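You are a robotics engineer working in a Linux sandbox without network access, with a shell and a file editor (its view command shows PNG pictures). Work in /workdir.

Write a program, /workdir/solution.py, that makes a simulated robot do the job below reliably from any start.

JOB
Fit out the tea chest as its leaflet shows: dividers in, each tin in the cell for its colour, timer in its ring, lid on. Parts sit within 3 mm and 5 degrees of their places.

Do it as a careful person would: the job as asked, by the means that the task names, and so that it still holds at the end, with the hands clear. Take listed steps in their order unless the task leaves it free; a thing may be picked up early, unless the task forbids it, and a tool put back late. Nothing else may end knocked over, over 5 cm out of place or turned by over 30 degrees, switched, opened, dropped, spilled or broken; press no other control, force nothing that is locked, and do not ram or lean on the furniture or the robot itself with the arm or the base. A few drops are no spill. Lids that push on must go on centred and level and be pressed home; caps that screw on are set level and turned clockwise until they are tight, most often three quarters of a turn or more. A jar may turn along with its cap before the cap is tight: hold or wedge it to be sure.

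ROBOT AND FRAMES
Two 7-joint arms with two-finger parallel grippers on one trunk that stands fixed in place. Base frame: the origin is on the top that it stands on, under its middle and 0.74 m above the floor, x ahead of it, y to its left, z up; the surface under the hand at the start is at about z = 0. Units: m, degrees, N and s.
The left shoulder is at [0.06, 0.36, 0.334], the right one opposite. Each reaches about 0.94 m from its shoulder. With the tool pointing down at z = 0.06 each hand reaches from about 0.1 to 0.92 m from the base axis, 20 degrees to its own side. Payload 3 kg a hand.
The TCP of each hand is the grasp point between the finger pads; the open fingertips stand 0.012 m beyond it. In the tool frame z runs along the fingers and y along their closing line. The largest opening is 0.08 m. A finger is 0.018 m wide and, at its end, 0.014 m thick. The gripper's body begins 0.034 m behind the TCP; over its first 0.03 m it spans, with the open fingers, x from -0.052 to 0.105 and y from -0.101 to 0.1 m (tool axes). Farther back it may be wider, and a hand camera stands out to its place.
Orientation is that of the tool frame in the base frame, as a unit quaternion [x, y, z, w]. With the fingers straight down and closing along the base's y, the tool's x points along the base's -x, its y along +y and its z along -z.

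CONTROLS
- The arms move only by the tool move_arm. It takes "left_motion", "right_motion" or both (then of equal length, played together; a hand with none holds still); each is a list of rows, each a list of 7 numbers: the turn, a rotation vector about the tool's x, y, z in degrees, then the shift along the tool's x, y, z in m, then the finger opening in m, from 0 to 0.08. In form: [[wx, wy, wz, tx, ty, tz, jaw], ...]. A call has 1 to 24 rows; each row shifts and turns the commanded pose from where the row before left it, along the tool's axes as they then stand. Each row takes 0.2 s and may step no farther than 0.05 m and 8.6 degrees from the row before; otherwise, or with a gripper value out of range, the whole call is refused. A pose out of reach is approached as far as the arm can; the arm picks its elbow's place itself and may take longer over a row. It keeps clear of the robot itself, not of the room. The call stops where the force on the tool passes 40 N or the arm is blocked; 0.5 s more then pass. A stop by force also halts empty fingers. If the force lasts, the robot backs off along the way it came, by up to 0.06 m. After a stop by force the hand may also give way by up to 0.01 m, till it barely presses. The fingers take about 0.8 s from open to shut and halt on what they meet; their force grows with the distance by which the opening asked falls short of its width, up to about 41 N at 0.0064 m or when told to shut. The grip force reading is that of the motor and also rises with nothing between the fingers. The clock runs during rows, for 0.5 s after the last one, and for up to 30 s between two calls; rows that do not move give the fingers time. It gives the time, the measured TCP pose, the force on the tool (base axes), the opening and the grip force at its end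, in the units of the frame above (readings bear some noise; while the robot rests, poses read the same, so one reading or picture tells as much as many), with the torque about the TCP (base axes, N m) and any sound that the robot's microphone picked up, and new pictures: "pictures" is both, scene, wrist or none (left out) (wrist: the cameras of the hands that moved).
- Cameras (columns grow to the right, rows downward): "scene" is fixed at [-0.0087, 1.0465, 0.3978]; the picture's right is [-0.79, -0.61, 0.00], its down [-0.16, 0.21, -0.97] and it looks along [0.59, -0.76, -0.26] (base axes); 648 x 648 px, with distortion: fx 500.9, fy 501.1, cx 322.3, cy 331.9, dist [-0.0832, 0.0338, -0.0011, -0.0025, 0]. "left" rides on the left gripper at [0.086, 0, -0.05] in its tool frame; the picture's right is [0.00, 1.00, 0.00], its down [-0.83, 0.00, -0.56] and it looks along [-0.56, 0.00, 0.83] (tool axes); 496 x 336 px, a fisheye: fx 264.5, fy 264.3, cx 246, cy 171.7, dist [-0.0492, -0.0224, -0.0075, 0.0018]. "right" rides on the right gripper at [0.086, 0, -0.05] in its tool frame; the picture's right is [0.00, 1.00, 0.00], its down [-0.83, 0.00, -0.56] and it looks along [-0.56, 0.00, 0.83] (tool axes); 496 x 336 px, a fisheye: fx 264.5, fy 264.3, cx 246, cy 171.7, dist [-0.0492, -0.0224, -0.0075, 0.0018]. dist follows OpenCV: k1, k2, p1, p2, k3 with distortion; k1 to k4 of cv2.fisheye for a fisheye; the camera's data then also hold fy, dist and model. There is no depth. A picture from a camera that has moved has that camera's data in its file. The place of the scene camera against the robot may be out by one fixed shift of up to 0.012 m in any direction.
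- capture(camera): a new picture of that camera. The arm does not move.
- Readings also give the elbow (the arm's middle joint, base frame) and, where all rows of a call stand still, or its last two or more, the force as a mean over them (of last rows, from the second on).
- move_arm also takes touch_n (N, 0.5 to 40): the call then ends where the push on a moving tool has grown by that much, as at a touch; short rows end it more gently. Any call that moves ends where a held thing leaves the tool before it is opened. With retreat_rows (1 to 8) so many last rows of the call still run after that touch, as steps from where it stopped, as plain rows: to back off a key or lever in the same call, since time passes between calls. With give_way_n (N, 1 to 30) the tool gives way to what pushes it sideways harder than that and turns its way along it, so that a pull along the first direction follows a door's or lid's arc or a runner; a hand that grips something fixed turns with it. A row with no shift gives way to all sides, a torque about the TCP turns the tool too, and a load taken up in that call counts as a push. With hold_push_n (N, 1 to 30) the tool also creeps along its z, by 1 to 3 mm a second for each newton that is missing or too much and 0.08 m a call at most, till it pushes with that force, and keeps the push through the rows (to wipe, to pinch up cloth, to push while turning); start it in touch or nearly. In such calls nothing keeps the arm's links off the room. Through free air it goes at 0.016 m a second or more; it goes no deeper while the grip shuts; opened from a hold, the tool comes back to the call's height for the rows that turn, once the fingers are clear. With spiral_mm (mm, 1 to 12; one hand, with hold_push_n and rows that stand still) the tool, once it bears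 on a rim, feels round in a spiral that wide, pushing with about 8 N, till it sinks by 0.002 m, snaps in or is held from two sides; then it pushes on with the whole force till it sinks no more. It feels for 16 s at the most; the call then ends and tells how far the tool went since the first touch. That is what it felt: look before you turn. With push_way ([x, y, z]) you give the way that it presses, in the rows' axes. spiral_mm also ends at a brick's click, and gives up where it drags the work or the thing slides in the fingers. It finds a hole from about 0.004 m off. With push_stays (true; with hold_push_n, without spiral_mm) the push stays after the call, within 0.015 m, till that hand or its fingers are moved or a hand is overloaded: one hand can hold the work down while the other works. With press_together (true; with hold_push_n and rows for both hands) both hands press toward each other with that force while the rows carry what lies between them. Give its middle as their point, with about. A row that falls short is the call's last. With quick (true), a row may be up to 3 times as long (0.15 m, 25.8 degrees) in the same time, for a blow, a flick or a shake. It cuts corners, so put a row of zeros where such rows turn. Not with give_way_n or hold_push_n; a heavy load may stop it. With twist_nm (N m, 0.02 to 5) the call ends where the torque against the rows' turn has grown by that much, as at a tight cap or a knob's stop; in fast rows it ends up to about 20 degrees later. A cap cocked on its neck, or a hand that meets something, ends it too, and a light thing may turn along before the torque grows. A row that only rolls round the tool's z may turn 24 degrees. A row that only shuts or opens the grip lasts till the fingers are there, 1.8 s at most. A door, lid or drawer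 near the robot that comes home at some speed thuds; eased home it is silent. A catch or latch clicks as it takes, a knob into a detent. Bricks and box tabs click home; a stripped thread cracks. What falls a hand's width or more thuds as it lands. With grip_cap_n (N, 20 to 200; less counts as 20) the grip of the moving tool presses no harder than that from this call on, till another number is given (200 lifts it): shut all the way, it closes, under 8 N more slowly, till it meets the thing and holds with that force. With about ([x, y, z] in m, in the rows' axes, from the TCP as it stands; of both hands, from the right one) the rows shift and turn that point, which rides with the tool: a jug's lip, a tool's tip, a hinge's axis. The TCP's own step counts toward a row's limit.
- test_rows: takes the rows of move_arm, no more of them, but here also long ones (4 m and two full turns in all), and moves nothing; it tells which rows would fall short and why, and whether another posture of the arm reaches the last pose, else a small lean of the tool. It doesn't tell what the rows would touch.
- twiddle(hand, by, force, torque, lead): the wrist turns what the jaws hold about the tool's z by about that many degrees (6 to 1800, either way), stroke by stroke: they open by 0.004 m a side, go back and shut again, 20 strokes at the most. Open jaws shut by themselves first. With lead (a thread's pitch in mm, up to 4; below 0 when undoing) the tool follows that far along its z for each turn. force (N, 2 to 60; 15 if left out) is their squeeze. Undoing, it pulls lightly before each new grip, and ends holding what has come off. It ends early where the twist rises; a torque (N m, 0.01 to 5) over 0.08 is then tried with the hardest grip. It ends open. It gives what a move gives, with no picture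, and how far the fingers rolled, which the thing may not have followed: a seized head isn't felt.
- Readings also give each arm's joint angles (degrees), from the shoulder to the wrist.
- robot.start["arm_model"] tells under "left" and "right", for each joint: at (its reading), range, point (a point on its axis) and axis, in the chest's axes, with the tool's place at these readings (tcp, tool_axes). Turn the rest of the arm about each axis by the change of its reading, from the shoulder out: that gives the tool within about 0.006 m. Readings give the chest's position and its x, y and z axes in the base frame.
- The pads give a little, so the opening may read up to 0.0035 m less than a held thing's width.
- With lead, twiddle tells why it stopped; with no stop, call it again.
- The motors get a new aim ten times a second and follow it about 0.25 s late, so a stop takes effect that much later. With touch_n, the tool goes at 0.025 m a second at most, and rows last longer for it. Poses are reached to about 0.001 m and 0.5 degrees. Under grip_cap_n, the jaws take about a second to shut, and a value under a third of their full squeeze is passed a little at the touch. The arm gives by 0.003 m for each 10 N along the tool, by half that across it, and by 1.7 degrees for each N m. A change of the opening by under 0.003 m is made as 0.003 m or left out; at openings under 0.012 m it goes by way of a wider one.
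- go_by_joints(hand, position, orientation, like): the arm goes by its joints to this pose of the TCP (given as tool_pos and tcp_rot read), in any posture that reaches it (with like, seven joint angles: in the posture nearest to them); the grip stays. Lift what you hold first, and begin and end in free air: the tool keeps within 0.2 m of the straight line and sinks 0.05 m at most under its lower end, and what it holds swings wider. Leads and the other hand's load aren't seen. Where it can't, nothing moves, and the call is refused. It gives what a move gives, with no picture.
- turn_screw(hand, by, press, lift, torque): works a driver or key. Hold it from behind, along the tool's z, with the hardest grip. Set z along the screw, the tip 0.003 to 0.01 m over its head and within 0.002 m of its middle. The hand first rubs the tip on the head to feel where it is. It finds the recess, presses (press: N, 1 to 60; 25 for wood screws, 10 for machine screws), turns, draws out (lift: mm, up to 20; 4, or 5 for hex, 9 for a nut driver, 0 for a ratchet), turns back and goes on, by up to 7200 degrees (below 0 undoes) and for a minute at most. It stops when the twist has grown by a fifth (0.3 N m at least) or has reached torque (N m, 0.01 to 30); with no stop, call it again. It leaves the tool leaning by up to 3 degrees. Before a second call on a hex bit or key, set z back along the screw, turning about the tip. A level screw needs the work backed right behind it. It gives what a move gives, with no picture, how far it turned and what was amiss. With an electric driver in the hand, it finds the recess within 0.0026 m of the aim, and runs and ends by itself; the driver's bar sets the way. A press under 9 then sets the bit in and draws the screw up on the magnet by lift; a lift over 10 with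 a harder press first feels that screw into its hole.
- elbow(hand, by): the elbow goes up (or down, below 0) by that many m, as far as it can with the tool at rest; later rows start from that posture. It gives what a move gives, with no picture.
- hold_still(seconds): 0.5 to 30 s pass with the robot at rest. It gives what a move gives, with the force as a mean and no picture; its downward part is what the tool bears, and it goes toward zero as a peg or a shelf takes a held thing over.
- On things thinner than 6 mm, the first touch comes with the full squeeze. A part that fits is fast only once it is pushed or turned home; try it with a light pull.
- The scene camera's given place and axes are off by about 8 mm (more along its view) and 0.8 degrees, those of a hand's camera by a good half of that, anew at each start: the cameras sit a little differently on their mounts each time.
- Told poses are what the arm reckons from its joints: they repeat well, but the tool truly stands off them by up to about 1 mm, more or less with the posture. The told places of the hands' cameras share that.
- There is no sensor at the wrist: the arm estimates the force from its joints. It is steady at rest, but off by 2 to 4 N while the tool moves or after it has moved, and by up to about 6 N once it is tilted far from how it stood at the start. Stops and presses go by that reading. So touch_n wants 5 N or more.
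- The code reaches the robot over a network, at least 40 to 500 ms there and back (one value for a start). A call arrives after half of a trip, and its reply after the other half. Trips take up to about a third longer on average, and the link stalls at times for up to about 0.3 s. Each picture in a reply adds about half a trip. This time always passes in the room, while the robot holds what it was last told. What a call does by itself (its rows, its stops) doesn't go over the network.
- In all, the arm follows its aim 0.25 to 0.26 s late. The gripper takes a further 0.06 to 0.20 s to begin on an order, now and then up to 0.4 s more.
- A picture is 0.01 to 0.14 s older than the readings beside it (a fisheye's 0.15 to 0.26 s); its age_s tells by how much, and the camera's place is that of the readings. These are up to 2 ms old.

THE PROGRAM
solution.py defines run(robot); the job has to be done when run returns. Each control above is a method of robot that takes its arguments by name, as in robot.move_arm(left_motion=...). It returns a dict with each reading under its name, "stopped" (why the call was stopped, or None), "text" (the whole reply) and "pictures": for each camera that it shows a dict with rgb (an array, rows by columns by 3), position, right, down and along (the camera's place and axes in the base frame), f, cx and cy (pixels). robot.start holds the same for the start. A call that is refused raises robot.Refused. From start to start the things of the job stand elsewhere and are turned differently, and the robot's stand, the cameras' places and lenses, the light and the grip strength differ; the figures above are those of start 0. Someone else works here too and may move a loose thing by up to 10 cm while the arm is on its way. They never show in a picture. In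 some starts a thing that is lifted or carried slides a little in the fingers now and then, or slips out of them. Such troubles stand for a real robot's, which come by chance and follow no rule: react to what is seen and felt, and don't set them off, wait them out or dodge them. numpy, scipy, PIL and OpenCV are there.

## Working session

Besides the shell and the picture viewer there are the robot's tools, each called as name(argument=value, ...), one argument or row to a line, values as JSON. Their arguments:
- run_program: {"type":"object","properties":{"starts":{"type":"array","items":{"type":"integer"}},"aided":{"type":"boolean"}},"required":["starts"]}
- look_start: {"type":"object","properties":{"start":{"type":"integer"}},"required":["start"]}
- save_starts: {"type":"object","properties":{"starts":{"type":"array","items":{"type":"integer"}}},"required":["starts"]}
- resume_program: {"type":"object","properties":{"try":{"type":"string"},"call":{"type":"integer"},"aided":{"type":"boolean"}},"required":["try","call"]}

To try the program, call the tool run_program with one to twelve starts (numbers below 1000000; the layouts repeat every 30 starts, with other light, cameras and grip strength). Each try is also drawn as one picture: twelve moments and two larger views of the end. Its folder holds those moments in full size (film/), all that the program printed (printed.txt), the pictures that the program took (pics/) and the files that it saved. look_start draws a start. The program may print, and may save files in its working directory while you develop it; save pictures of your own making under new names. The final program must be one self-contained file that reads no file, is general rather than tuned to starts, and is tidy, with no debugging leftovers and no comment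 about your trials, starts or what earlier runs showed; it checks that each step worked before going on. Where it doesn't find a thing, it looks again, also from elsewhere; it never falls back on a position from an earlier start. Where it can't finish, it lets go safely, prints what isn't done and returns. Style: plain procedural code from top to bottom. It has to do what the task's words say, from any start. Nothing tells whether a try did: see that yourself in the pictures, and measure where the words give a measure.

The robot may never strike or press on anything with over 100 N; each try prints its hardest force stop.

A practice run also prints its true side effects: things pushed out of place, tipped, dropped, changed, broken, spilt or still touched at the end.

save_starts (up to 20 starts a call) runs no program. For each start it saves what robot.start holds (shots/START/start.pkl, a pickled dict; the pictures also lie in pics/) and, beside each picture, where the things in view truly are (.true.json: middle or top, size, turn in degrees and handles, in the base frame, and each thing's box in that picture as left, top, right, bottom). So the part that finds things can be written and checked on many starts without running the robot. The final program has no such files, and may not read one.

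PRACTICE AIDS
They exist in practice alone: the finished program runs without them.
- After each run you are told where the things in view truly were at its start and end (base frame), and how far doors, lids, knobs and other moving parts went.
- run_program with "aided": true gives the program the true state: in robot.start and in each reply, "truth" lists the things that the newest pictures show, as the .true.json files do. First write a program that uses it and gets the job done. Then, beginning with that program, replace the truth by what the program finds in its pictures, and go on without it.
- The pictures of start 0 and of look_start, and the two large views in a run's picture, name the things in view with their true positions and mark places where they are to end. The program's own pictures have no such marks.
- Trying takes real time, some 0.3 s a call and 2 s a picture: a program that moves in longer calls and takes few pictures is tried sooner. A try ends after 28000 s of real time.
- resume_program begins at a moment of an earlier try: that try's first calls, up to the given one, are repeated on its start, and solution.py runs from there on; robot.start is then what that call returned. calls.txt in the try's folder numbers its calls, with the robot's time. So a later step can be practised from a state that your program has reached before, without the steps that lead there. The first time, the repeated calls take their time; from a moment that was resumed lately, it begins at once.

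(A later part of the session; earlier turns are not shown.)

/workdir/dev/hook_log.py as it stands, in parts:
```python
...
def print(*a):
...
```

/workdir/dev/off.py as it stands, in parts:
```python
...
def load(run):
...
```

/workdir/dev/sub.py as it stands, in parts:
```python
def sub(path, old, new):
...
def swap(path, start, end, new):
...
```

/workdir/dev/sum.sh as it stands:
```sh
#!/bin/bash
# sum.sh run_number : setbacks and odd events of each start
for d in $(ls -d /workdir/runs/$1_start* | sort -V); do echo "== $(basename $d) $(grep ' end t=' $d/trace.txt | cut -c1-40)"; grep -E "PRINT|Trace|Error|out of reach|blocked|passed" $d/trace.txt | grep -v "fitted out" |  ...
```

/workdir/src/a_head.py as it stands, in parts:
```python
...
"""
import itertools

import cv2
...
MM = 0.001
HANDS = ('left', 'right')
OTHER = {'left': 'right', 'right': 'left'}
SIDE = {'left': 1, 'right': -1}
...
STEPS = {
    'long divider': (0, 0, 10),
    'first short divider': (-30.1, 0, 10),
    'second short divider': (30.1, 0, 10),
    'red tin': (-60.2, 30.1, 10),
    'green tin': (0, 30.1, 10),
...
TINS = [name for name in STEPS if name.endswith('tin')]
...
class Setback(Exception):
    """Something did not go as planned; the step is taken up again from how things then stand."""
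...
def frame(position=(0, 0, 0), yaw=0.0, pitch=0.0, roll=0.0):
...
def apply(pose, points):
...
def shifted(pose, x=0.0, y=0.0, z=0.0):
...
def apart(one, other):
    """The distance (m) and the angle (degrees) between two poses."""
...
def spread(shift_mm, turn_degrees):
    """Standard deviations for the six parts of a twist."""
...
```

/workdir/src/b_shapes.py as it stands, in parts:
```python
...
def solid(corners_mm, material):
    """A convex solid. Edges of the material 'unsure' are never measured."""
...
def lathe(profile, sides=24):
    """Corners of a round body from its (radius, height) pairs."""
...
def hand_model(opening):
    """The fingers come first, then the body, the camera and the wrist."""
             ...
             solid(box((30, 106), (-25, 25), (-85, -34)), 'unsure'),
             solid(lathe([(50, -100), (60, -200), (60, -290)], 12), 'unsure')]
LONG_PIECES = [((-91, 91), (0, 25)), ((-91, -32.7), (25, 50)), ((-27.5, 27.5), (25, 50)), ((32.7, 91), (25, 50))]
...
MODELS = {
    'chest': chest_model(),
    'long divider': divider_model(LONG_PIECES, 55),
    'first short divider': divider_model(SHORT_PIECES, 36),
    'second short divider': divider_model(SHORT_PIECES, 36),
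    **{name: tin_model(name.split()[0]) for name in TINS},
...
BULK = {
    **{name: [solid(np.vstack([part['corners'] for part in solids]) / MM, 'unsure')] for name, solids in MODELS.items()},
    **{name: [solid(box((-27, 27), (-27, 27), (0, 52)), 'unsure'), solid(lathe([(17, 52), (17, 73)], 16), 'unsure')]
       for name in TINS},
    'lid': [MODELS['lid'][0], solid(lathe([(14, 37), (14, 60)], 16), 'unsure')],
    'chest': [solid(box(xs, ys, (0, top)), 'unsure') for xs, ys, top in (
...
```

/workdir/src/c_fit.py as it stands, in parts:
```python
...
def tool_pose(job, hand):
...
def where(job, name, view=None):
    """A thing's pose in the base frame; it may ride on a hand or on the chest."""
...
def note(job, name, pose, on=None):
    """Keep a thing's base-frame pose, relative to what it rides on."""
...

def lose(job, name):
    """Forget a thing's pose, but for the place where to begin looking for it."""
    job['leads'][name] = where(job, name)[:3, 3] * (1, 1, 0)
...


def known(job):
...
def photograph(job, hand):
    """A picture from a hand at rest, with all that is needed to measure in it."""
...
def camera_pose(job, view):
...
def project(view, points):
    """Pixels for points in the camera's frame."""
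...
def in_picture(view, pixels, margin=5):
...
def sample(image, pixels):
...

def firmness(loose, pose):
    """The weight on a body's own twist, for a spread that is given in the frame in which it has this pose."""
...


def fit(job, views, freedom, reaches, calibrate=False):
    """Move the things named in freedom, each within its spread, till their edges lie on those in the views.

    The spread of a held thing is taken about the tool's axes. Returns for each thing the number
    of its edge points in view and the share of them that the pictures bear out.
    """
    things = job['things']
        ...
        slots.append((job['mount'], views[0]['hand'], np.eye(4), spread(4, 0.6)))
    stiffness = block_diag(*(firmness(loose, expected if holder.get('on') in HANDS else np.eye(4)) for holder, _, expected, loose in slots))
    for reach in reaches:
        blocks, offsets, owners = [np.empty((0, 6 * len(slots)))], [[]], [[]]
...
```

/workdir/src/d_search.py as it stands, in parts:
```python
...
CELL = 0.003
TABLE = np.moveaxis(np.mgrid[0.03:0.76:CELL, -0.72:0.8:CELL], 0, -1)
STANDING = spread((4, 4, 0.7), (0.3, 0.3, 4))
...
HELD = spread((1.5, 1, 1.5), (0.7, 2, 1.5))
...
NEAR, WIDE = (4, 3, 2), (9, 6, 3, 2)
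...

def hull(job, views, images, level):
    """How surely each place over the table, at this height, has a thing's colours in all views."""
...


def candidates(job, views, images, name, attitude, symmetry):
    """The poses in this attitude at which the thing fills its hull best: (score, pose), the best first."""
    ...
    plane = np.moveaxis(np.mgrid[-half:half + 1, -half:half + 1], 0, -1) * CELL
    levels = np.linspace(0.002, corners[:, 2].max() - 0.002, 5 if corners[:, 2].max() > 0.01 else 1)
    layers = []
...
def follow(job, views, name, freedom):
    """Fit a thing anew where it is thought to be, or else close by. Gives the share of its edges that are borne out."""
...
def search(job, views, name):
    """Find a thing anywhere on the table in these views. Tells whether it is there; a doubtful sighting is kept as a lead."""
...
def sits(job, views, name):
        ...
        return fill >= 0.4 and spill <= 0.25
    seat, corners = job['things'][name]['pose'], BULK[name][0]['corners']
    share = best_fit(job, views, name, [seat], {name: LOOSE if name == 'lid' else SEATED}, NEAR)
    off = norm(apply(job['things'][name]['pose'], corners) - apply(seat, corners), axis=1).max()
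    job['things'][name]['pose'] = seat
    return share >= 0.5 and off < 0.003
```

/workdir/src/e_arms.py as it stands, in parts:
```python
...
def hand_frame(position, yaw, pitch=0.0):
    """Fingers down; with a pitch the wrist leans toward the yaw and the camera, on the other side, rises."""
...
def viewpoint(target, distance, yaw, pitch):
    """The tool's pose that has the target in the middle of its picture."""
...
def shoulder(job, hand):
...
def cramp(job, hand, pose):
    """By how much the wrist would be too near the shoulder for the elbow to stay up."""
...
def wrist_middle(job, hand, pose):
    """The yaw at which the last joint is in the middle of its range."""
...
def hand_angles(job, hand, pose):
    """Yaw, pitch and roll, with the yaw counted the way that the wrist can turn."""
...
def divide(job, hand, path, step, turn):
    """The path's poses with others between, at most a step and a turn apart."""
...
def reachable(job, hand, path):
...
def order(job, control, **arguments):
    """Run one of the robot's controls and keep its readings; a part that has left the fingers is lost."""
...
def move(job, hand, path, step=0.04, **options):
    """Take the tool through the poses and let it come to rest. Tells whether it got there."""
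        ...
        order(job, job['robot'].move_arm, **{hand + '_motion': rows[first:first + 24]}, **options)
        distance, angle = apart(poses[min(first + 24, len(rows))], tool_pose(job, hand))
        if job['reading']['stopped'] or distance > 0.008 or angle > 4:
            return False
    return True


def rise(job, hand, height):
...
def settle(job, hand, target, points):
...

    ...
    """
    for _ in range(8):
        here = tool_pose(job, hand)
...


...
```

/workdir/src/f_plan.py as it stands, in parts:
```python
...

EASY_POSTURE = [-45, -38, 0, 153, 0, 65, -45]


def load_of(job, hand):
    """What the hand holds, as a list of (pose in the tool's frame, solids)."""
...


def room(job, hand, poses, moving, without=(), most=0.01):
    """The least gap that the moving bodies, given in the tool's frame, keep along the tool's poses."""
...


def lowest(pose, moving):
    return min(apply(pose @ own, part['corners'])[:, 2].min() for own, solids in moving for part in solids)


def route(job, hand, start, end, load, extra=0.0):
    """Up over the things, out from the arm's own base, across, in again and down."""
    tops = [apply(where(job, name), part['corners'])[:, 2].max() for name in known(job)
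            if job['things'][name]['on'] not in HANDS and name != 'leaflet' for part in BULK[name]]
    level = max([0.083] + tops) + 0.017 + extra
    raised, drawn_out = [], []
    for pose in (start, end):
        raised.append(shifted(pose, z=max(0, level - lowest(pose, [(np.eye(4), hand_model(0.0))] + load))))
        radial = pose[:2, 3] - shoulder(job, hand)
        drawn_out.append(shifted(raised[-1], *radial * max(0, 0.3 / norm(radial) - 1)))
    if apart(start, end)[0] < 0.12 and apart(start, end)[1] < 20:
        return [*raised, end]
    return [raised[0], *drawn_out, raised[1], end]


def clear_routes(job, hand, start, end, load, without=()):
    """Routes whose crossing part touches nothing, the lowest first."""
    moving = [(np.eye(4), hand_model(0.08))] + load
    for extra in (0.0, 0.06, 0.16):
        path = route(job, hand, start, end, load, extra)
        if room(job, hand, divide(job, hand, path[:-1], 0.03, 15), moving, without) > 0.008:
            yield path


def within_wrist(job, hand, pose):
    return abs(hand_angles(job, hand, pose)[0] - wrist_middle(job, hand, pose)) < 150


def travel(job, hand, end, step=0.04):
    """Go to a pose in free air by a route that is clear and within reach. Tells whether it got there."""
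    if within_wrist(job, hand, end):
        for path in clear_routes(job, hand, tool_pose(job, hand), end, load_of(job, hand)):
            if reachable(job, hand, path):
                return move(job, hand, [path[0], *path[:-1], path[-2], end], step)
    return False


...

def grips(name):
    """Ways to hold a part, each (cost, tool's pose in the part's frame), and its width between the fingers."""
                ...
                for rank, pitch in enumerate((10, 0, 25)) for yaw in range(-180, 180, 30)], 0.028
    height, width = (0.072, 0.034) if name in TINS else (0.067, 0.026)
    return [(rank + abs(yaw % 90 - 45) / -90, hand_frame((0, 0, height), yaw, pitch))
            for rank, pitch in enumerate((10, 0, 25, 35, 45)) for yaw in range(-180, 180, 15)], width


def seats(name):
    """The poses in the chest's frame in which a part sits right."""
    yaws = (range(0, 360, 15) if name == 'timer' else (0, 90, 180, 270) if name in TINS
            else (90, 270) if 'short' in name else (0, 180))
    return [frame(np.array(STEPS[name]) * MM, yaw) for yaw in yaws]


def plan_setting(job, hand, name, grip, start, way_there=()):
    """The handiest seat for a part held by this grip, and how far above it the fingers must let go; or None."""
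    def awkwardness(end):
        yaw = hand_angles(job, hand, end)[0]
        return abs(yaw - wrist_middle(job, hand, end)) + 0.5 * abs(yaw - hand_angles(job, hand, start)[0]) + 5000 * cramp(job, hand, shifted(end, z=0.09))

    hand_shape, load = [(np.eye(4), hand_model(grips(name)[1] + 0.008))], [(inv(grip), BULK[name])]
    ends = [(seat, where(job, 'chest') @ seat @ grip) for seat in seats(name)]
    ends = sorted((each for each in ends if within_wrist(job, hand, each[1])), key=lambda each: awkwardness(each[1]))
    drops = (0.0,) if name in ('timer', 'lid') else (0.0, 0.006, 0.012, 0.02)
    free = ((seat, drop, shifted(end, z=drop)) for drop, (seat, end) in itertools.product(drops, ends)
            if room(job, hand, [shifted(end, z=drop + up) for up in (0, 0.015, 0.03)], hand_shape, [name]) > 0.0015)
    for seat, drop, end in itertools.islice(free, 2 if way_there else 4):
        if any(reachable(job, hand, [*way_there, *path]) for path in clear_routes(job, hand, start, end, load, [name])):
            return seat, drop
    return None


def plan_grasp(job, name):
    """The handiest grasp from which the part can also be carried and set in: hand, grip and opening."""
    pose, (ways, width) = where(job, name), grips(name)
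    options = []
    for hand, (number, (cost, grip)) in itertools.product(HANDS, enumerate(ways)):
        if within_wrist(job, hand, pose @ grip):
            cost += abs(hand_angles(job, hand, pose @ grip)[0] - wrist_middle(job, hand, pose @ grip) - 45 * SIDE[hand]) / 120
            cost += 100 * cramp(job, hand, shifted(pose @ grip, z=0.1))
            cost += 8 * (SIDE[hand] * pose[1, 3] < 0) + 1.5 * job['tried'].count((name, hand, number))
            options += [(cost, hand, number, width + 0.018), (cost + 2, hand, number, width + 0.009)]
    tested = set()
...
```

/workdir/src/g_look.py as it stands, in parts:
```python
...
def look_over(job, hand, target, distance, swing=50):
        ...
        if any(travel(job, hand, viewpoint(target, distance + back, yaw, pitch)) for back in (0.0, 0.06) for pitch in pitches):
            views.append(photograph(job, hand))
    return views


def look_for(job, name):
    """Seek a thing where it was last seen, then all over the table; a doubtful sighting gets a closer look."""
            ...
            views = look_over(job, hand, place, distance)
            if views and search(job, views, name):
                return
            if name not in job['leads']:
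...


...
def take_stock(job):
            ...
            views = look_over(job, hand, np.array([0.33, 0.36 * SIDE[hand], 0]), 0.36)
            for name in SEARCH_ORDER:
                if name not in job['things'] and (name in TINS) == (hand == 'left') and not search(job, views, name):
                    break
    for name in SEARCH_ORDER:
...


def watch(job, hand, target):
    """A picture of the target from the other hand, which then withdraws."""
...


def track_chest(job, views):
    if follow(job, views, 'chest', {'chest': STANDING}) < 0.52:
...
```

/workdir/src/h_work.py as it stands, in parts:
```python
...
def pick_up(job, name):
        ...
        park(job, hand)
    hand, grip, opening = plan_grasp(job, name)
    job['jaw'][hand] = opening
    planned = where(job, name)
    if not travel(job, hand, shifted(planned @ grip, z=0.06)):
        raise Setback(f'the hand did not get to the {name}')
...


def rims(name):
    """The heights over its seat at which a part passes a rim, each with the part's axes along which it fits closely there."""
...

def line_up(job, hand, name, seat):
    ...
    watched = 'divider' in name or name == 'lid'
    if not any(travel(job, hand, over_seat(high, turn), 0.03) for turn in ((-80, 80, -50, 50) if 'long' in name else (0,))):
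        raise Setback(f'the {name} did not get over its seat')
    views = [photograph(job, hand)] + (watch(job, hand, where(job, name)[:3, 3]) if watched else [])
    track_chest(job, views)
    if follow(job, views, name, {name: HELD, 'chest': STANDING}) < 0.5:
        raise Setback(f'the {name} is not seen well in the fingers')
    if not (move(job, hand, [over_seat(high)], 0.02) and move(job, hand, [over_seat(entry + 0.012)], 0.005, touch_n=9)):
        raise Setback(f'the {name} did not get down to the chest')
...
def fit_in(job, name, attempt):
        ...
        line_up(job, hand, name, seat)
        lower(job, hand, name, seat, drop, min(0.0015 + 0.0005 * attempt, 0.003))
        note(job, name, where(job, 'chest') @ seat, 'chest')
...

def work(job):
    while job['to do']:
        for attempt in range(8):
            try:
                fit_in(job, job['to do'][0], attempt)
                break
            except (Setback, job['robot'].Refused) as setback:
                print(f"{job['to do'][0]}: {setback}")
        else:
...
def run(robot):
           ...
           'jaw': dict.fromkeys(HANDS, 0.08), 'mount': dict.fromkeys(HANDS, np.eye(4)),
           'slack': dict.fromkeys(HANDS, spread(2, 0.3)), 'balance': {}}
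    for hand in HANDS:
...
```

View /workdir/runs/016_start42/film.png

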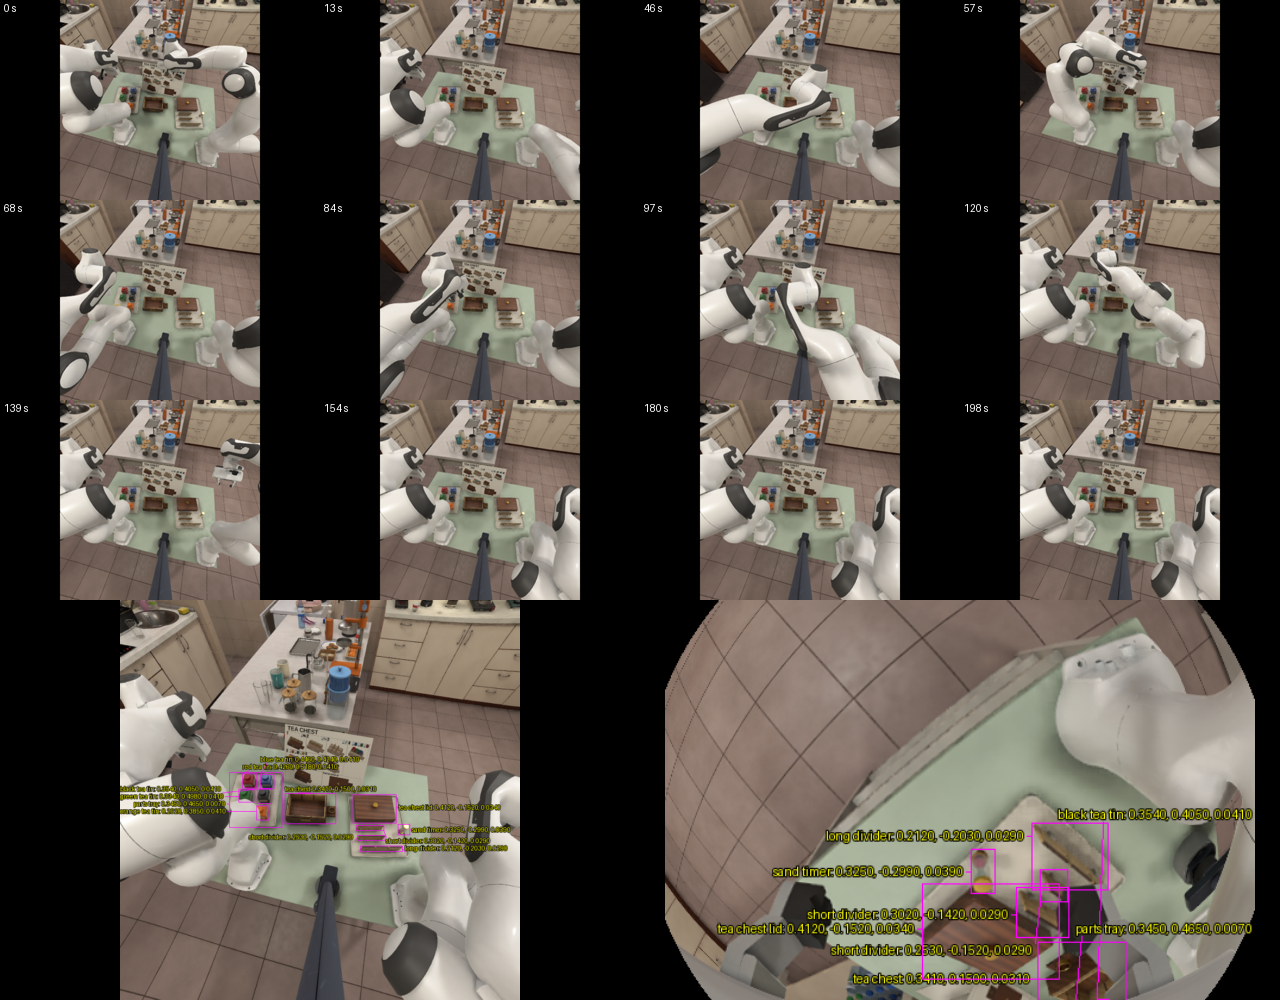

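```bash
cd /workdir && python - <<'E'
import json,glob,collections
seen=collections.defaultdict(set)
for f in glob.glob('shots/*/pics/*.true.json'):
    s=int(f.split('/')[1])
    d=json.load(open(f))
    items=d if isinstance(d,list) else d.get('things',d)
    for t in items:
        if not isinstance(t,dict): print(d.keys()); break
        n=t.get('name')
        if any(w in n for w in('tea','divider','timer','parts tray')): continue
        p=t.get('middle') or t.get('top')
        seen[s].add((n,tuple(round(x,2) for x in p),tuple(round(x,2) for x in t.get('size',[]))))
for s in sorted(seen): print(s,[x for x in seen[s] if x[1][0]<0.85][:4])
E
N=12 W=130 dev/sum.sh 015
```

```text
== 015_start25 516  end t=945 real 1492
109  PRINT long divider: there is no way to the seat of the long divider
445  PRINT lid: the lid slipped out of the fingers
483  PRINT lid: the lid did not go down
== 015_start31 512  end t=1004 real 1640
106  PRINT long divider: the long divider did not go down
208  PRINT second short divider: the second short divider did not go down
== 015_start32 1498  end t=2143 real 2948
262  PRINT second short divider: the second short divider did not go down
558  PRINT lid: the lid does not sit in its seat
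698  PRINT lid: the lid is not to be found
1498  PRINT Not done: lid
== 015_start33 1500  end t=2167 real 3047
192  PRINT second short divider: the second short divider did not go down
315  PRINT blue tin: the blue tin is not where it was
339  PRINT blue tin: the blue tin slipped out of the fingers
398  PRINT yellow tin: the yellow tin slipped out of the fingers
565  PRINT lid: the lid does not sit in its seat
700  PRINT lid: the lid is not to be found
1500  PRINT Not done: lid
== 015_start34 449  end t=863 real 1343
== 015_start35 449  end t=875 real 1363
== 015_start36 484  end t=938 real 1458
 99  PRINT long divider: it found no way there; nothing moved
== 015_start37 460  end t=967 real 1474
== 015_start38 427  end t=774 real 1280
 87  !! move_arm right stopped in row 4 (right hand): the arm was blocked {'the right wrist leant on something, up to 18 N': '', '
 98  !! move_arm right None {'right hand out of reach, approached as far as the arm can': 'row 4 (row 4: the arm would meet the ot
 98  PRINT long divider: the long divider did not get down to the chest
111  PRINT long divider: it found no way there; nothing moved
126  !! move_arm right None {'right hand out of reach, approached as far as the arm can': 'row 4 (row 4: the arm would meet the ot
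126  PRINT long divider: the long divider did not get down to the chest
136  PRINT long divider: it found no way there; nothing moved
248  PRINT red tin: the red tin is not where it was
363  PRINT yellow tin: the yellow tin slipped out of the fingers
416  PRINT black tin: the black tin slipped out of the fingers
427  PRINT black tin: there is no way to take hold of the black tin
427  PRINT Not done: black tin, orange tin, timer, lid
== 015_start39 475  end t=915 real 1408
422  PRINT lid: the lid slipped out of the fingers
== 015_start42 1403  end t=156 real 1256
241  PRINT long divider: there is no way to take hold of the long divider
1403  PRINT Not done: long divider, first short divider, second short divider, red tin, green tin, blue tin, yellow tin, black tin
== 015_start51 193  end t=330 real 699
 97  !! move_arm right None {'right hand out of reach, approached as far as the arm can': 'row 2 (row 2: the arm would meet the ot
 97  PRINT long divider: the long divider did not get down to the chest
110  PRINT long divider: there is no way to the seat of the long divider
114  !! move_arm right stopped in row 9 (right hand): the arm was blocked {'the right wrist leant on something, up to 43 N': '', '
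125  !! move_arm right None {'right hand out of reach, approached as far as the arm can': 'row 2 (row 2: the arm would meet the ot
125  PRINT long divider: the long divider did not get down to the chest
138  PRINT long divider: it found no way there; nothing moved
142  !! move_arm right stopped in row 8 (right hand): the arm was blocked {'the right wrist leant on something, up to 18 N': '', '
153  !! move_arm right None {'right hand out of reach, approached as far as the arm can': 'row 2 (row 2: the arm would meet the ot
153  PRINT long divider: the long divider did not get down to the chest
166  PRINT long divider: there is no way to the seat of the long divider
181  !! move_arm right None {'right hand out of reach, approached as far as the arm can': 'row 2 (row 2: the arm would meet the otTraceback (most recent call last):
  File "<stdin>", line 12, in <module>
TypeError: 'NoneType' object is not iterable
```

```bash
cd /workdir && python - <<'E'
import cv2,numpy as np,glob
ims=[]
for d in sorted(glob.glob('runs/01[15]_start*'))[:24]:
    f=sorted(glob.glob(d+'/film/*'))[1]
    im=cv2.imread(f); im=cv2.resize(im,(int(240*im.shape[1]/im.shape[0]),240)); c=np.zeros((240,240,3),np.uint8); w=min(240,im.shape[1]); o=(im.shape[1]-w)//2; c[:,:w]=im[:,o:o+w]
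    cv2.putText(c,d.split('start')[1],(3,15),0,0.5,(0,255,255),1); ims.append(c)
cv2.imwrite('v/o.png',np.vstack([np.hstack(ims[i:i+6]) for i in range(0,24,6)]))
E
```

```text
(no output)
```

View /workdir/v/o.png

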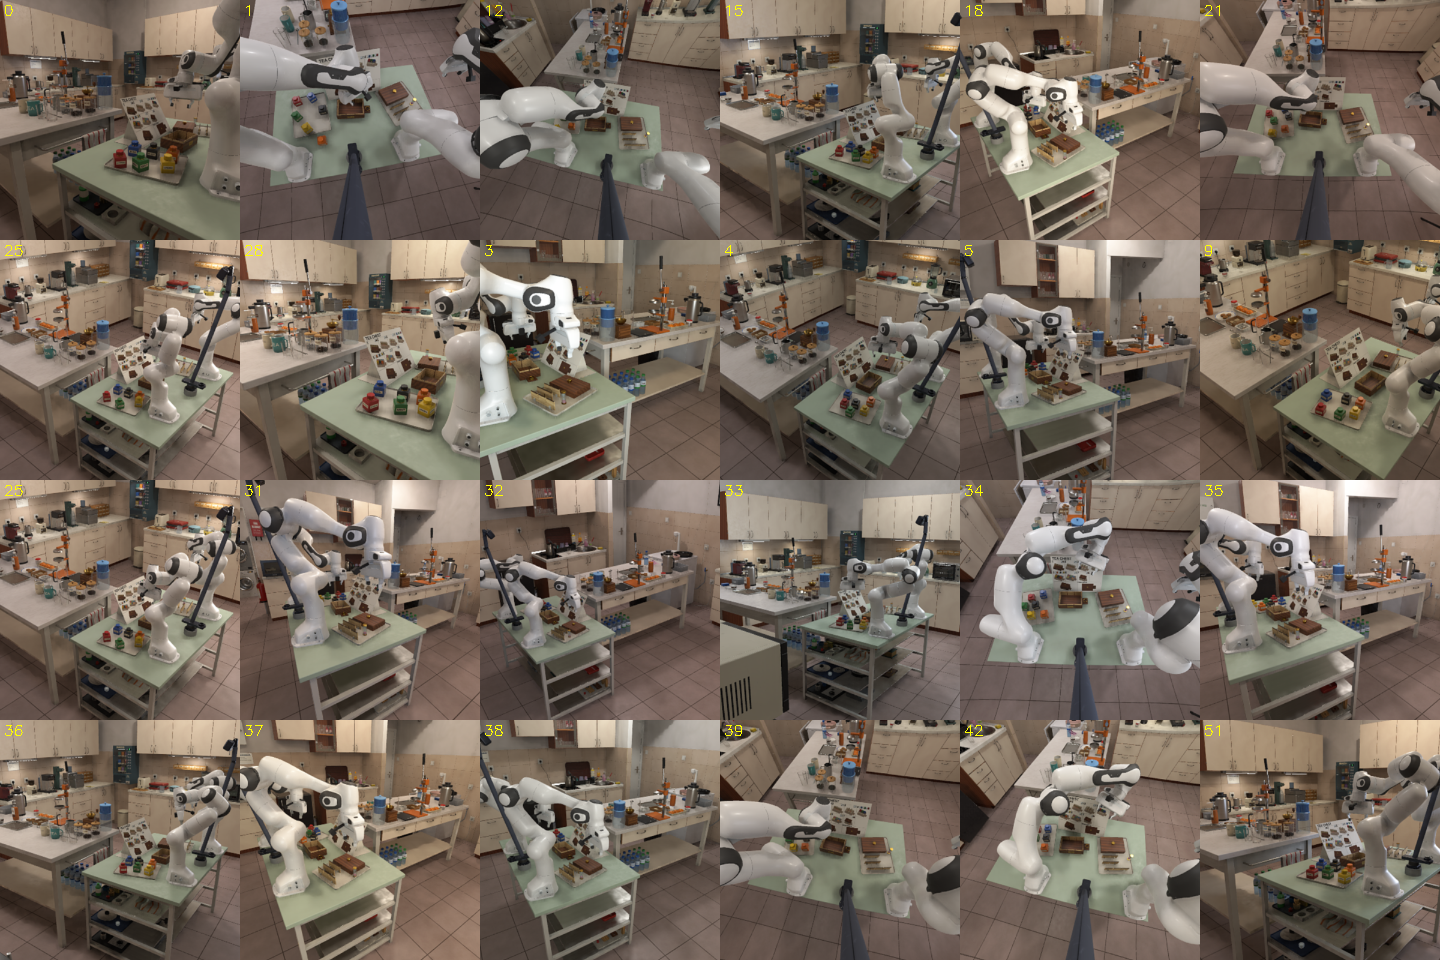

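```bash
cd /workdir && awk '$1>=70 && $1<=112' runs/015_start36/trace.txt | cut -c1-150; awk '$1>=80 && $1<=102' runs/015_start36/tests.txt | cut -c1-230; python - <<'E'
import pickle
log=pickle.load(open('runs/015_start36/log.pkl','rb'))
for e in log:
    if e[0]=='call' and 80<=e[1]<=104: print(e[1],e[2],e[4],e[9])
E
```

```text
 70  search [64, 67, 70] lid 0.87 (415.8 -253.0 3.9 | 101.6 -0.1 -0.4)
 70  search [64, 67, 70] long divider 0.74 (215.9 -304.4 3.3 | 101.3 0.2 0.2)
 70  search [64, 67, 70] first short divider 0.95 (305.5 -242.5 3.5 | 101.4 0.0 0.1)
 70  search [64, 67, 70] second short divider 0.90 (256.3 -252.4 3.4 | 101.3 -0.0 0.2)
 70  search [64, 67, 70] timer 0.63 (302.7 -365.8 2.8 | -0.0 0.0 0.0)
 70  - pick_up
 83  plan_grasp right cramp 0 s86 [102.  46.   0.] open 0.022
 87  fit [87] long divider 0.75 d(1.7 0.0 0.0 | 0.3 0.0 -0.0)
 89  fit [89] long divider 0.84 d(-0.7 0.6 -0.0 | -0.1 -0.0 -0.0)
 91  set_jaw 0.0034
 99  PRINT long divider: it found no way there; nothing moved
 99 > long divider 1 t=192 real 331
100  - line_up
109  fit [104, 107] chest 0.89 d(-0.4 0.4 -0.5 | 0.0 0.0 -0.1)
109  fit [104, 107] long divider 0.88 d(0.1 -0.2 1.4 | 0.1 -0.2 -0.0)
112  fit [112] chest 0.91 d(-0.3 -0.6 -0.3 | 0.1 0.0 0.3)
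85 right [0.1994, -0.2191, 0.1134] [1.1, -17.7, 71.4, 169.1, -9.6, 56.2, -27.3]
86 right [0.1995, -0.2191, 0.1135] [1.1, -17.7, 71.4, 169.0, -9.6, 56.2, -27.3]
88 right [0.1982, -0.2184, 0.0752] [-37.2, -12.6, 107.6, 167.3, -16.4, 49.6, -20.0]
90 right [0.1983, -0.2185, 0.0512] [-47.2, -20.7, 121.4, 166.5, -7.3, 43.6, -25.4]
91 right [0.1983, -0.2185, 0.0512] [-47.2, -20.7, 121.4, 166.5, -7.3, 43.6, -25.4]
92 right [0.1988, -0.2182, 0.0754] [-36.5, -12.8, 106.9, 167.4, -16.1, 49.5, -20.4]
97 right [0.2983, -0.5999, 0.3413] [-145.7, 83.8, 125.9, 146.9, -55.9, 103.3, 7.4]
98 right [0.2983, -0.5999, 0.3413] [-145.7, 83.8, 125.9, 146.9, -55.9, 103.3, 7.4]
102 right [0.3712, 0.0028, 0.1739] [-18.8, 43.4, 66.5, 115.8, -13.3, 78.0, 49.8]
103 right [0.3813, 0.0886, 0.1501] [-0.8, 56.4, 59.0, 95.2, -13.8, 85.9, 53.3]awk: fatal: cannot open file `runs/015_start36/tests.txt' for reading: No such file or directory
```

```bash
cd /workdir
cp -r src dev/src_015 && cd dev && python - <<'E'
from sub import *
sub('a_head.py','import itertools\n','import contextlib\nimport itertools\n')
sub('b_shapes.py',"solid(lathe([(50, -100), (60, -200), (60, -290)], 12), 'unsure')]","solid(lathe([(50, -100), (65, -190), (65, -290)], 12), 'unsure')]")
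sub('b_shapes.py',"    'lid': [MODELS['lid'][0],","    'leaflet': [solid([(x, y, z) for x in (-222, 222) for y, z in ((-104, 0), (105, 0), (105, 277), (88, 277))], 'unsure')],\n    'lid': [MODELS['lid'][0],")
sub('c_fit.py',"""    stiffness = block_diag(*(firmness(loose, expected if holder.get('on') in HANDS else np.eye(4)) for holder, _, expected, loose in slots))
""","""    stiffness = block_diag(*(firmness(loose, expected, holder.get('on') in HANDS) for holder, _, expected, loose in slots))
""")
swap('c_fit.py','def firmness','def fit(','''def firmness(loose, pose, held):
    """The weight on a body's own twist, for a spread along the axes of what carries it; a held one turns about the fingers."""
    turn = pose[:3, :3]
    scaled = np.block([[turn, np.cross(pose[:3, 3] * held, turn.T).T], [np.zeros((3, 3)), turn]]) / loose[:, None]
    return scaled.T @ scaled


''')
sub('c_fit.py',"""    The spread of a held thing is taken about the tool's axes. Returns for each thing the number
    of its edge points in view and the share of them that the pictures bear out.
""","""    Gives for each thing the number of its edge points in view and the share of them that the pictures bear out.
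""")
sub('e_arms.py',"""            lose(job, name)
            raise Setback(f'the {name} slipped""","""            job['jaw'][thing['on']] = 0.08
            lose(job, name)
            raise Setback(f'the {name} slipped""")
swap('f_plan.py','EASY_POSTURE','def load_of','')
swap('f_plan.py','def room','def grips','''def lowest(pose, moving):
    return min(apply(pose @ own, part['corners'])[:, 2].min() for own, solids in moving for part in solids)


def room(job, hand, poses, moving, without=(), most=0.01):
    """The least gap to the table and the things that the moving bodies, given in the tool's frame, keep along its poses."""
    bodies, most = obstacles(job, hand, without), min(most, *(lowest(pose, moving) for pose in poses))
    for pose, (own, solids) in itertools.product(poses, moving):
        if most > 0:
            most = gap(pose @ own, solids, bodies, most)
    return most


def route(job, hand, start, end, load, extra=0.0):
    """Up over the things, across at a distance from the arm's own base, and down."""
    tops = [apply(where(job, name), part['corners'])[:, 2].max() for name in known(job)
            if job['things'][name]['on'] not in HANDS and name != 'leaflet' for part in BULK[name]]
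    level = max([0.083] + tops) + 0.017 + extra
    raised = [shifted(pose, z=max(0, level - lowest(pose, [(np.eye(4), hand_model(0.0))] + load))) for pose in (start, end)]
    crossing = []
    if apart(start, end)[0] > 0.12 or apart(start, end)[1] > 20:
        for pose in divide(job, hand, raised, 0.25, 120):
            radial = pose[:2, 3] - shoulder(job, hand)
            crossing.append(shifted(pose, *radial * max(0, 0.32 / norm(radial) - 1)))
    return [raised[0], *crossing, raised[1], end]


def clear_routes(job, hand, start, end, load, without=()):
    """Routes whose crossing part touches nothing, the lowest first."""
    moving = [(np.eye(4), hand_model(0.08))] + load
    for extra in (0.0, 0.06, 0.16):
        path = route(job, hand, start, end, load, extra)
        if room(job, hand, divide(job, hand, path[:-1], 0.03, 15), moving, without) > 0.008:
            yield path


def within_wrist(job, hand, pose):
    return abs(hand_angles(job, hand, pose)[0] - wrist_middle(job, hand, pose)) < 150


def travel(job, hand, end, step=0.04):
    """Go to a pose in free air by a route that is clear and within reach. Tells whether it got there."""
    load = load_of(job, hand)
    moving = [(np.eye(4), hand_model(max(job['jaw'][hand], 0.03)))] + load
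    if within_wrist(job, hand, end) and room(job, hand, [shifted(end, z=up) for up in (0, 0.03, 0.06)], moving) > 0.005:
        for path in clear_routes(job, hand, tool_pose(job, hand), end, load):
            if reachable(job, hand, path):
                return move(job, hand, [path[0], *path[:-1], path[-2], end], step)
    return False


def park(job, hand):
    """Take a hand to its own side, a laden one still over the table, and the arm back to a posture from which it reaches well."""
    aside = 20 if load_of(job, hand) else 70
    pose = frame([*shoulder(job, hand), 0], aside * SIDE[hand]) @ hand_frame((0.48, 0, 0.34), -aside * SIDE[hand])
    posture = [-aside, -8, 0, 127, 0, 61, -aside]
    if not load_of(job, hand):
        job['jaw'][hand] = 0.08
    if apart(tool_pose(job, hand), pose)[0] > 0.02 and not travel(job, hand, pose):
        rise(job, hand, max(0.0, 0.4 - tool_pose(job, hand)[2, 3]))
        travel(job, hand, pose)
    if np.abs(np.subtract(job['reading'][hand + '_joint angles'], posture)).max() > 20:
        with contextlib.suppress(job['robot'].Refused):
            order(job, job['robot'].go_by_joints, hand=hand, position=pose[:3, 3].tolist(), like=posture,
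                  orientation=Rotation.from_matrix(pose[:3, :3]).as_quat().tolist())


''')
swap('f_plan.py',"    height, width = (0.072",None,'''    height, width = (0.072, 0.034) if name in TINS else (0.067, 0.026)
    standing = [(rank + abs(yaw % 90 - 45) / -90, hand_frame((0, 0, height), yaw, pitch))
                for rank, pitch in enumerate((10, 0, 25, 35, 45)) for yaw in range(-180, 180, 15)]
    lying = [(6, hand_frame((0, 0, height - 0.003), yaw, pitch) @ frame((0, 0, -0.005))) for yaw, pitch in ((90, 66), (90, 76), (-90, -50))]
    return standing + lying, width


def seats(job, name):
    """The poses in which a part sits right in the chest."""
    yaws = (range(0, 360, 15) if name == 'timer' else (0, 90, 180, 270) if name in TINS
            else (90, 270) if 'short' in name else (0, 180))
    return [where(job, 'chest') @ frame(np.array(STEPS[name]) * MM, yaw) for yaw in yaws]


def spots(job, hand, name):
    """Poses in which a part can stand on the bare table, clear of the other things and handy for this arm."""
    clearance = CELL * cv2.distanceTransform(np.uint8(job['bare'] > 0.7), cv2.DIST_L2, 3)
    handiness = np.minimum(clearance, 0.08) - 0.2 * np.abs(norm(TABLE - shoulder(job, hand), axis=2) - 0.4)
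    handiness[clearance < 0.02 + norm(np.vstack([part['corners'] for part in BULK[name]])[:, :2], axis=1).max()] = -1
    found = []
    while len(found) < 4 and handiness.max() > -1:
        place = TABLE[np.unravel_index(np.argmax(handiness), handiness.shape)]
        handiness[norm(TABLE - place, axis=2) < 0.06] = -1
        if gap(frame([*place, 0]), BULK[name], obstacles(job, hand, [name])) >= 0.03:
            found.append(place)
    return [frame([*place, 0], yaw) for place in found for yaw in range(0, 360, 30)]


def plan_setting(job, hand, name, grip, start, places, way_there=()):
    """The handiest of these places for a part held by this grip, and how far above it the fingers must let go; or None."""
    def awkwardness(place):
        end = place @ grip
        yaw = hand_angles(job, hand, end)[0]
        return abs(yaw - wrist_middle(job, hand, end)) + 0.5 * abs(yaw - hand_angles(job, hand, start)[0]) + 5000 * cramp(job, hand, shifted(end, z=0.09))

    hand_shape, load = [(np.eye(4), hand_model(grips(name)[1] + 0.008))], [(inv(grip), BULK[name])]
    places = sorted((place for place in places if within_wrist(job, hand, place @ grip)), key=awkwardness)
    drops = (0.0,) if name in ('timer', 'lid') else (0.0, 0.006, 0.012, 0.02)
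    free = ((place, drop) for drop, place in itertools.product(drops, places)
            if room(job, hand, [shifted(place @ grip, z=drop + up) for up in (0, 0.015, 0.03)], hand_shape, [name]) > 0.0015)
    for place, drop in itertools.islice(free, max(2 if way_there else 4, len(places) // 4)):
        routes = clear_routes(job, hand, start, shifted(place @ grip, z=drop), load, [name])
        if any(reachable(job, hand, [*way_there, *path]) for path in routes):
            return place, drop
    return None


def plan_grasp(job, name):
    """The handiest grasp from which the part can be set in, or else stood on the table: hand, grip and opening."""
    pose, (ways, width) = where(job, name), grips(name)
    options = []
    for hand, (number, (cost, grip)) in itertools.product(HANDS, enumerate(ways)):
        if within_wrist(job, hand, pose @ grip) and (pose @ grip)[2, 2] < -0.35:
            cost += abs(hand_angles(job, hand, pose @ grip)[0] - wrist_middle(job, hand, pose @ grip) - 45 * SIDE[hand]) / 120
            cost += 100 * cramp(job, hand, shifted(pose @ grip, z=0.1)) + 20 * abs((pose @ grip)[2, 1])
            cost += 8 * (SIDE[hand] * pose[1, 3] < 0) + 1.5 * job['tried'].count((name, hand, number))
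            options += [(cost, hand, number, width + 0.018), (cost + 2, hand, number, width + 0.009)]
    tested, fallbacks = set(), []
    for _, hand, number, opening in sorted(options):
        grip = ways[number][1]
        steps_down = [shifted(pose @ grip, z=up) for up in (0, 0.015, 0.03)]
        if (hand, number) in tested or room(job, hand, steps_down, [(np.eye(4), hand_model(opening))]) < 0.003:
            continue
        tested.add((hand, number))
        way_there = next(clear_routes(job, hand, tool_pose(job, hand), pose @ grip, []), None)
        if way_there and reachable(job, hand, way_there):
            if plan_setting(job, hand, name, grip, pose @ grip, seats(job, name), way_there):
                return hand, number, opening
            fallbacks.append((hand, number, opening, way_there))
    for hand, number, opening, way_there in fallbacks if 'divider' not in name else ():
        if plan_setting(job, hand, name, ways[number][1], pose @ ways[number][1], spots(job, hand, name), way_there):
            return hand, number, opening
    raise Setback(f'there is no way to take hold of the {name}')
''')
sub('f_plan.py','stood on the table: hand, grip and opening.',"stood on the table: hand, grip's number and opening.")
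sub('h_work.py',"""    hand, grip, opening = plan_grasp(job, name)
    job['jaw'][hand] = opening
    planned = where(job, name)
""","""    hand, number, opening = plan_grasp(job, name)
    job['tried'].append((name, hand, number))
    job['jaw'][hand] = opening
    planned, grip = where(job, name), grips(name)[0][number][1]
""")
sub('h_work.py','def rims(name):','''def put_down(job, hand, name):
    """Stand a part on the bare table and let go of it."""
    grip = inv(job['things'][name]['pose'])
    setting = plan_setting(job, hand, name, grip, tool_pose(job, hand), spots(job, hand, name))
    if not setting or not travel(job, hand, shifted(setting[0] @ grip, z=0.04), 0.03):
        park(job, hand)
        raise Setback(f'there is no way to a free place for the {name}')
    follow(job, [photograph(job, hand)], name, {name: HELD})
    end = setting[0] @ inv(job['things'][name]['pose'])
    move(job, hand, [shifted(end, z=0.02), shifted(end, z=-0.003)], 0.003, touch_n=7)
    note(job, name, where(job, name))
    set_jaw(job, hand, grips(name)[1] + 0.018)
    rise(job, hand, 0.04)


def rims(name):''')
sub('h_work.py',"""    if not any(travel(job, hand, over_seat(high, turn), 0.03) for turn in ((-80, 80, -50, 50) if 'long' in name else (0,))):
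        raise Setback(f'the {name} did not get over its seat')
    views = [photograph(job, hand)] + (watch(job, hand, where(job, name)[:3, 3]) if watched else [])
    track_chest(job, views)
""","""    showings = [shifted(over_seat(high + up, turn), x=-back) for turn in (-80, -55) for back, up in ((0, 0), (0.07, 0), (0.07, 0.07))]
    if not any(travel(job, hand, pose, 0.03) for pose in (showings if 'long' in name else [over_seat(high)])):
        raise Setback(f'the {name} did not get over its seat')
    views = [photograph(job, hand)]
    if watched:
        views += watch(job, hand, name, views[0])
    track_chest(job, views)
""")
sub('h_work.py',"if not (move(job, hand, [over_seat(high)], 0.02) and move(","if not (travel(job, hand, over_seat(high), 0.02) and move(")
sub('h_work.py',"""tool_pose(job, hand))
        if not setting:
            park(job, hand)
            raise Setback(f'there is no way to the seat of the {name}')
        seat, drop = setting
""","""tool_pose(job, hand), seats(job, name))
        if not setting:
            if 'divider' in name:
                park(job, hand)
            else:
                put_down(job, hand, name)
            raise Setback(f'there is no way to the seat of the {name} with this grip')
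        seat, drop = inv(where(job, 'chest')) @ setting[0], setting[1]
""")
sub('h_work.py',"min(0.0015 + 0.0005 * attempt, 0.003)","min(0.0018 + 0.0004 * attempt, 0.003)")
sub('h_work.py',"range(8):","range(10):")
sub('h_work.py',"'balance': {}}","'balance': {}, 'bare': np.zeros(TABLE.shape[:2])}")
sub('h_work.py',"""    work(job)
    for hand in HANDS:
        park(job, hand)
""","""    work(job)
    for name, hand in [(name, thing['on']) for name, thing in job['things'].items() if thing['on'] in HANDS]:
        with contextlib.suppress(Setback):
            put_down(job, hand, name)
    for hand in HANDS:
        with contextlib.suppress(Setback):
            park(job, hand)
""")
swap('g_look.py','def watch','def track_chest','''def watch(job, hand, name, own_view):
    """A picture of a held part from the other hand, which then withdraws.

    The two arms reckon their places a little differently, so the picture is laid onto the holding hand's own.
    """
    watcher, views = OTHER[hand], []
    for distance, yaw in itertools.product((0.26, 0.29, 0.33), (100, 115, 85)):
        pose = viewpoint(where(job, name)[:3, 3] * (1, 1, 0) + (0, 0, 0.1), distance, yaw * SIDE[hand], -34)
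        if room(job, watcher, [pose], [(np.eye(4), hand_model(0.08))], most=0.03) >= 0.025 and travel(job, watcher, pose):
            views = [photograph(job, watcher)]
            fit(job, [own_view, *views], {'chest': spread(0.1, 0.02)}, WIDE)
            views[0].update(told=camera_pose(job, views[0]) @ inv(job['mount'][watcher]), sway=np.eye(4))
            break
    park(job, watcher)
    return views


''')
sub('g_look.py',"""            views.append(photograph(job, hand))
    return views
""","""            views.append(photograph(job, hand))
            pixels = on_table(job, views[-1], 0.0)
            job['bare'] = np.maximum(job['bare'], sample(views[-1]['odds']['ground'], pixels) * in_picture(views[-1], pixels))
    return views
""")
sub('g_look.py',"""            if views and search(job, views, name):
""","""            for other in [other for other, thing in job['things'].items() if other in STEPS and thing['on'] is None]:
                if norm(where(job, other)[:2, 3] - place[:2]) < 0.15 and follow(job, views, other, {other: STANDING}) < 0.45:
                    lose(job, other)
            if views and search(job, views, name):
""")
sub('g_look.py',"""    for name in SEARCH_ORDER:
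        if name not in job['things']:
            look_for""","""    for name in SEARCH_ORDER * 2:
        if name not in job['things']:
            look_for""")
swap('d_search.py','def hull','def candidates','''def on_table(job, view, level):
    """The pixels that show the table's places, at this height over it."""
    return np.float32(project(view, apply(inv(camera_pose(job, view)), np.dstack([TABLE, np.full(TABLE.shape[:2], level)]))))


def hull(job, views, images, level):
    """How surely each place over the table, at this height, has a thing's colours in all views."""
    total = sum(cv2.remap(image, on_table(job, view, level), None, cv2.INTER_LINEAR) for view, image in zip(views, images))
    return np.float32((total[..., 0] / np.maximum(total[..., 1], 1.5)) ** 2)


''')
sub('d_search.py',"levels = np.linspace(0.002, corners[:, 2].max() - 0.002, 5 if corners[:, 2].max() > 0.01 else 1)","levels = np.linspace(corners[:, 2].min() + 0.002, corners[:, 2].max() - 0.002, 5 if np.ptp(corners[:, 2]) > 0.01 else 1)")
sub('d_search.py',"""    off = norm(apply(job['things'][name]['pose'], corners) - apply(seat, corners), axis=1).max()
    job['things'][name]['pose'] = seat
    return share >= 0.5 and off < 0.003
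""","""    distance, angle = apart(seat, job['things'][name]['pose'])
    job['things'][name]['pose'] = seat
    return share >= 0.5 and distance < 0.0025 and angle < 2.2
""")
sub('d_search.py',"    seat, corners = job['things'][name]['pose'], BULK[name][0]['corners']\n","    seat = job['things'][name]['pose']\n")
E
sed -n '/^def search/,/^def agreement/p' ../src/d_search.py
```

```text
def search(job, views, name):
    """Find a thing anywhere on the table in these views. Tells whether it is there; a doubtful sighting is kept as a lead."""
    images = [evidence(job, view, name) for view in views]
    others = [(where(job, other), BULK[other]) for other in known(job)]
    freedom, share = {name: LOOSE if name in TINS else spread((8, 8, 2), (0.5, 0.5, 5))}, 0.0
    note(job, name, np.eye(4))
    for attitude, symmetry in attitudes(name):
        if share < 0.8:
            poses = [pose for pose in candidates(job, views, images, name, attitude, symmetry) if gap(pose, BULK[name], others) > -0.012]
            share = best_fit(job, views, name, poses, freedom, WIDE, share) or share
            if 'divider' in name and share:
                share = best_fit(job, views, name, [where(job, name) @ frame((x, 0, 0)) for x in (0, -0.008, 0.008)], freedom, NEAR)
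    if share >= (0.72 if 'divider' in name else 0.58):
        return True
    if share > 0.4:
        lose(job, name)
    else:
        del job['things'][name]
    return False


def agreement(job, view, name):
```

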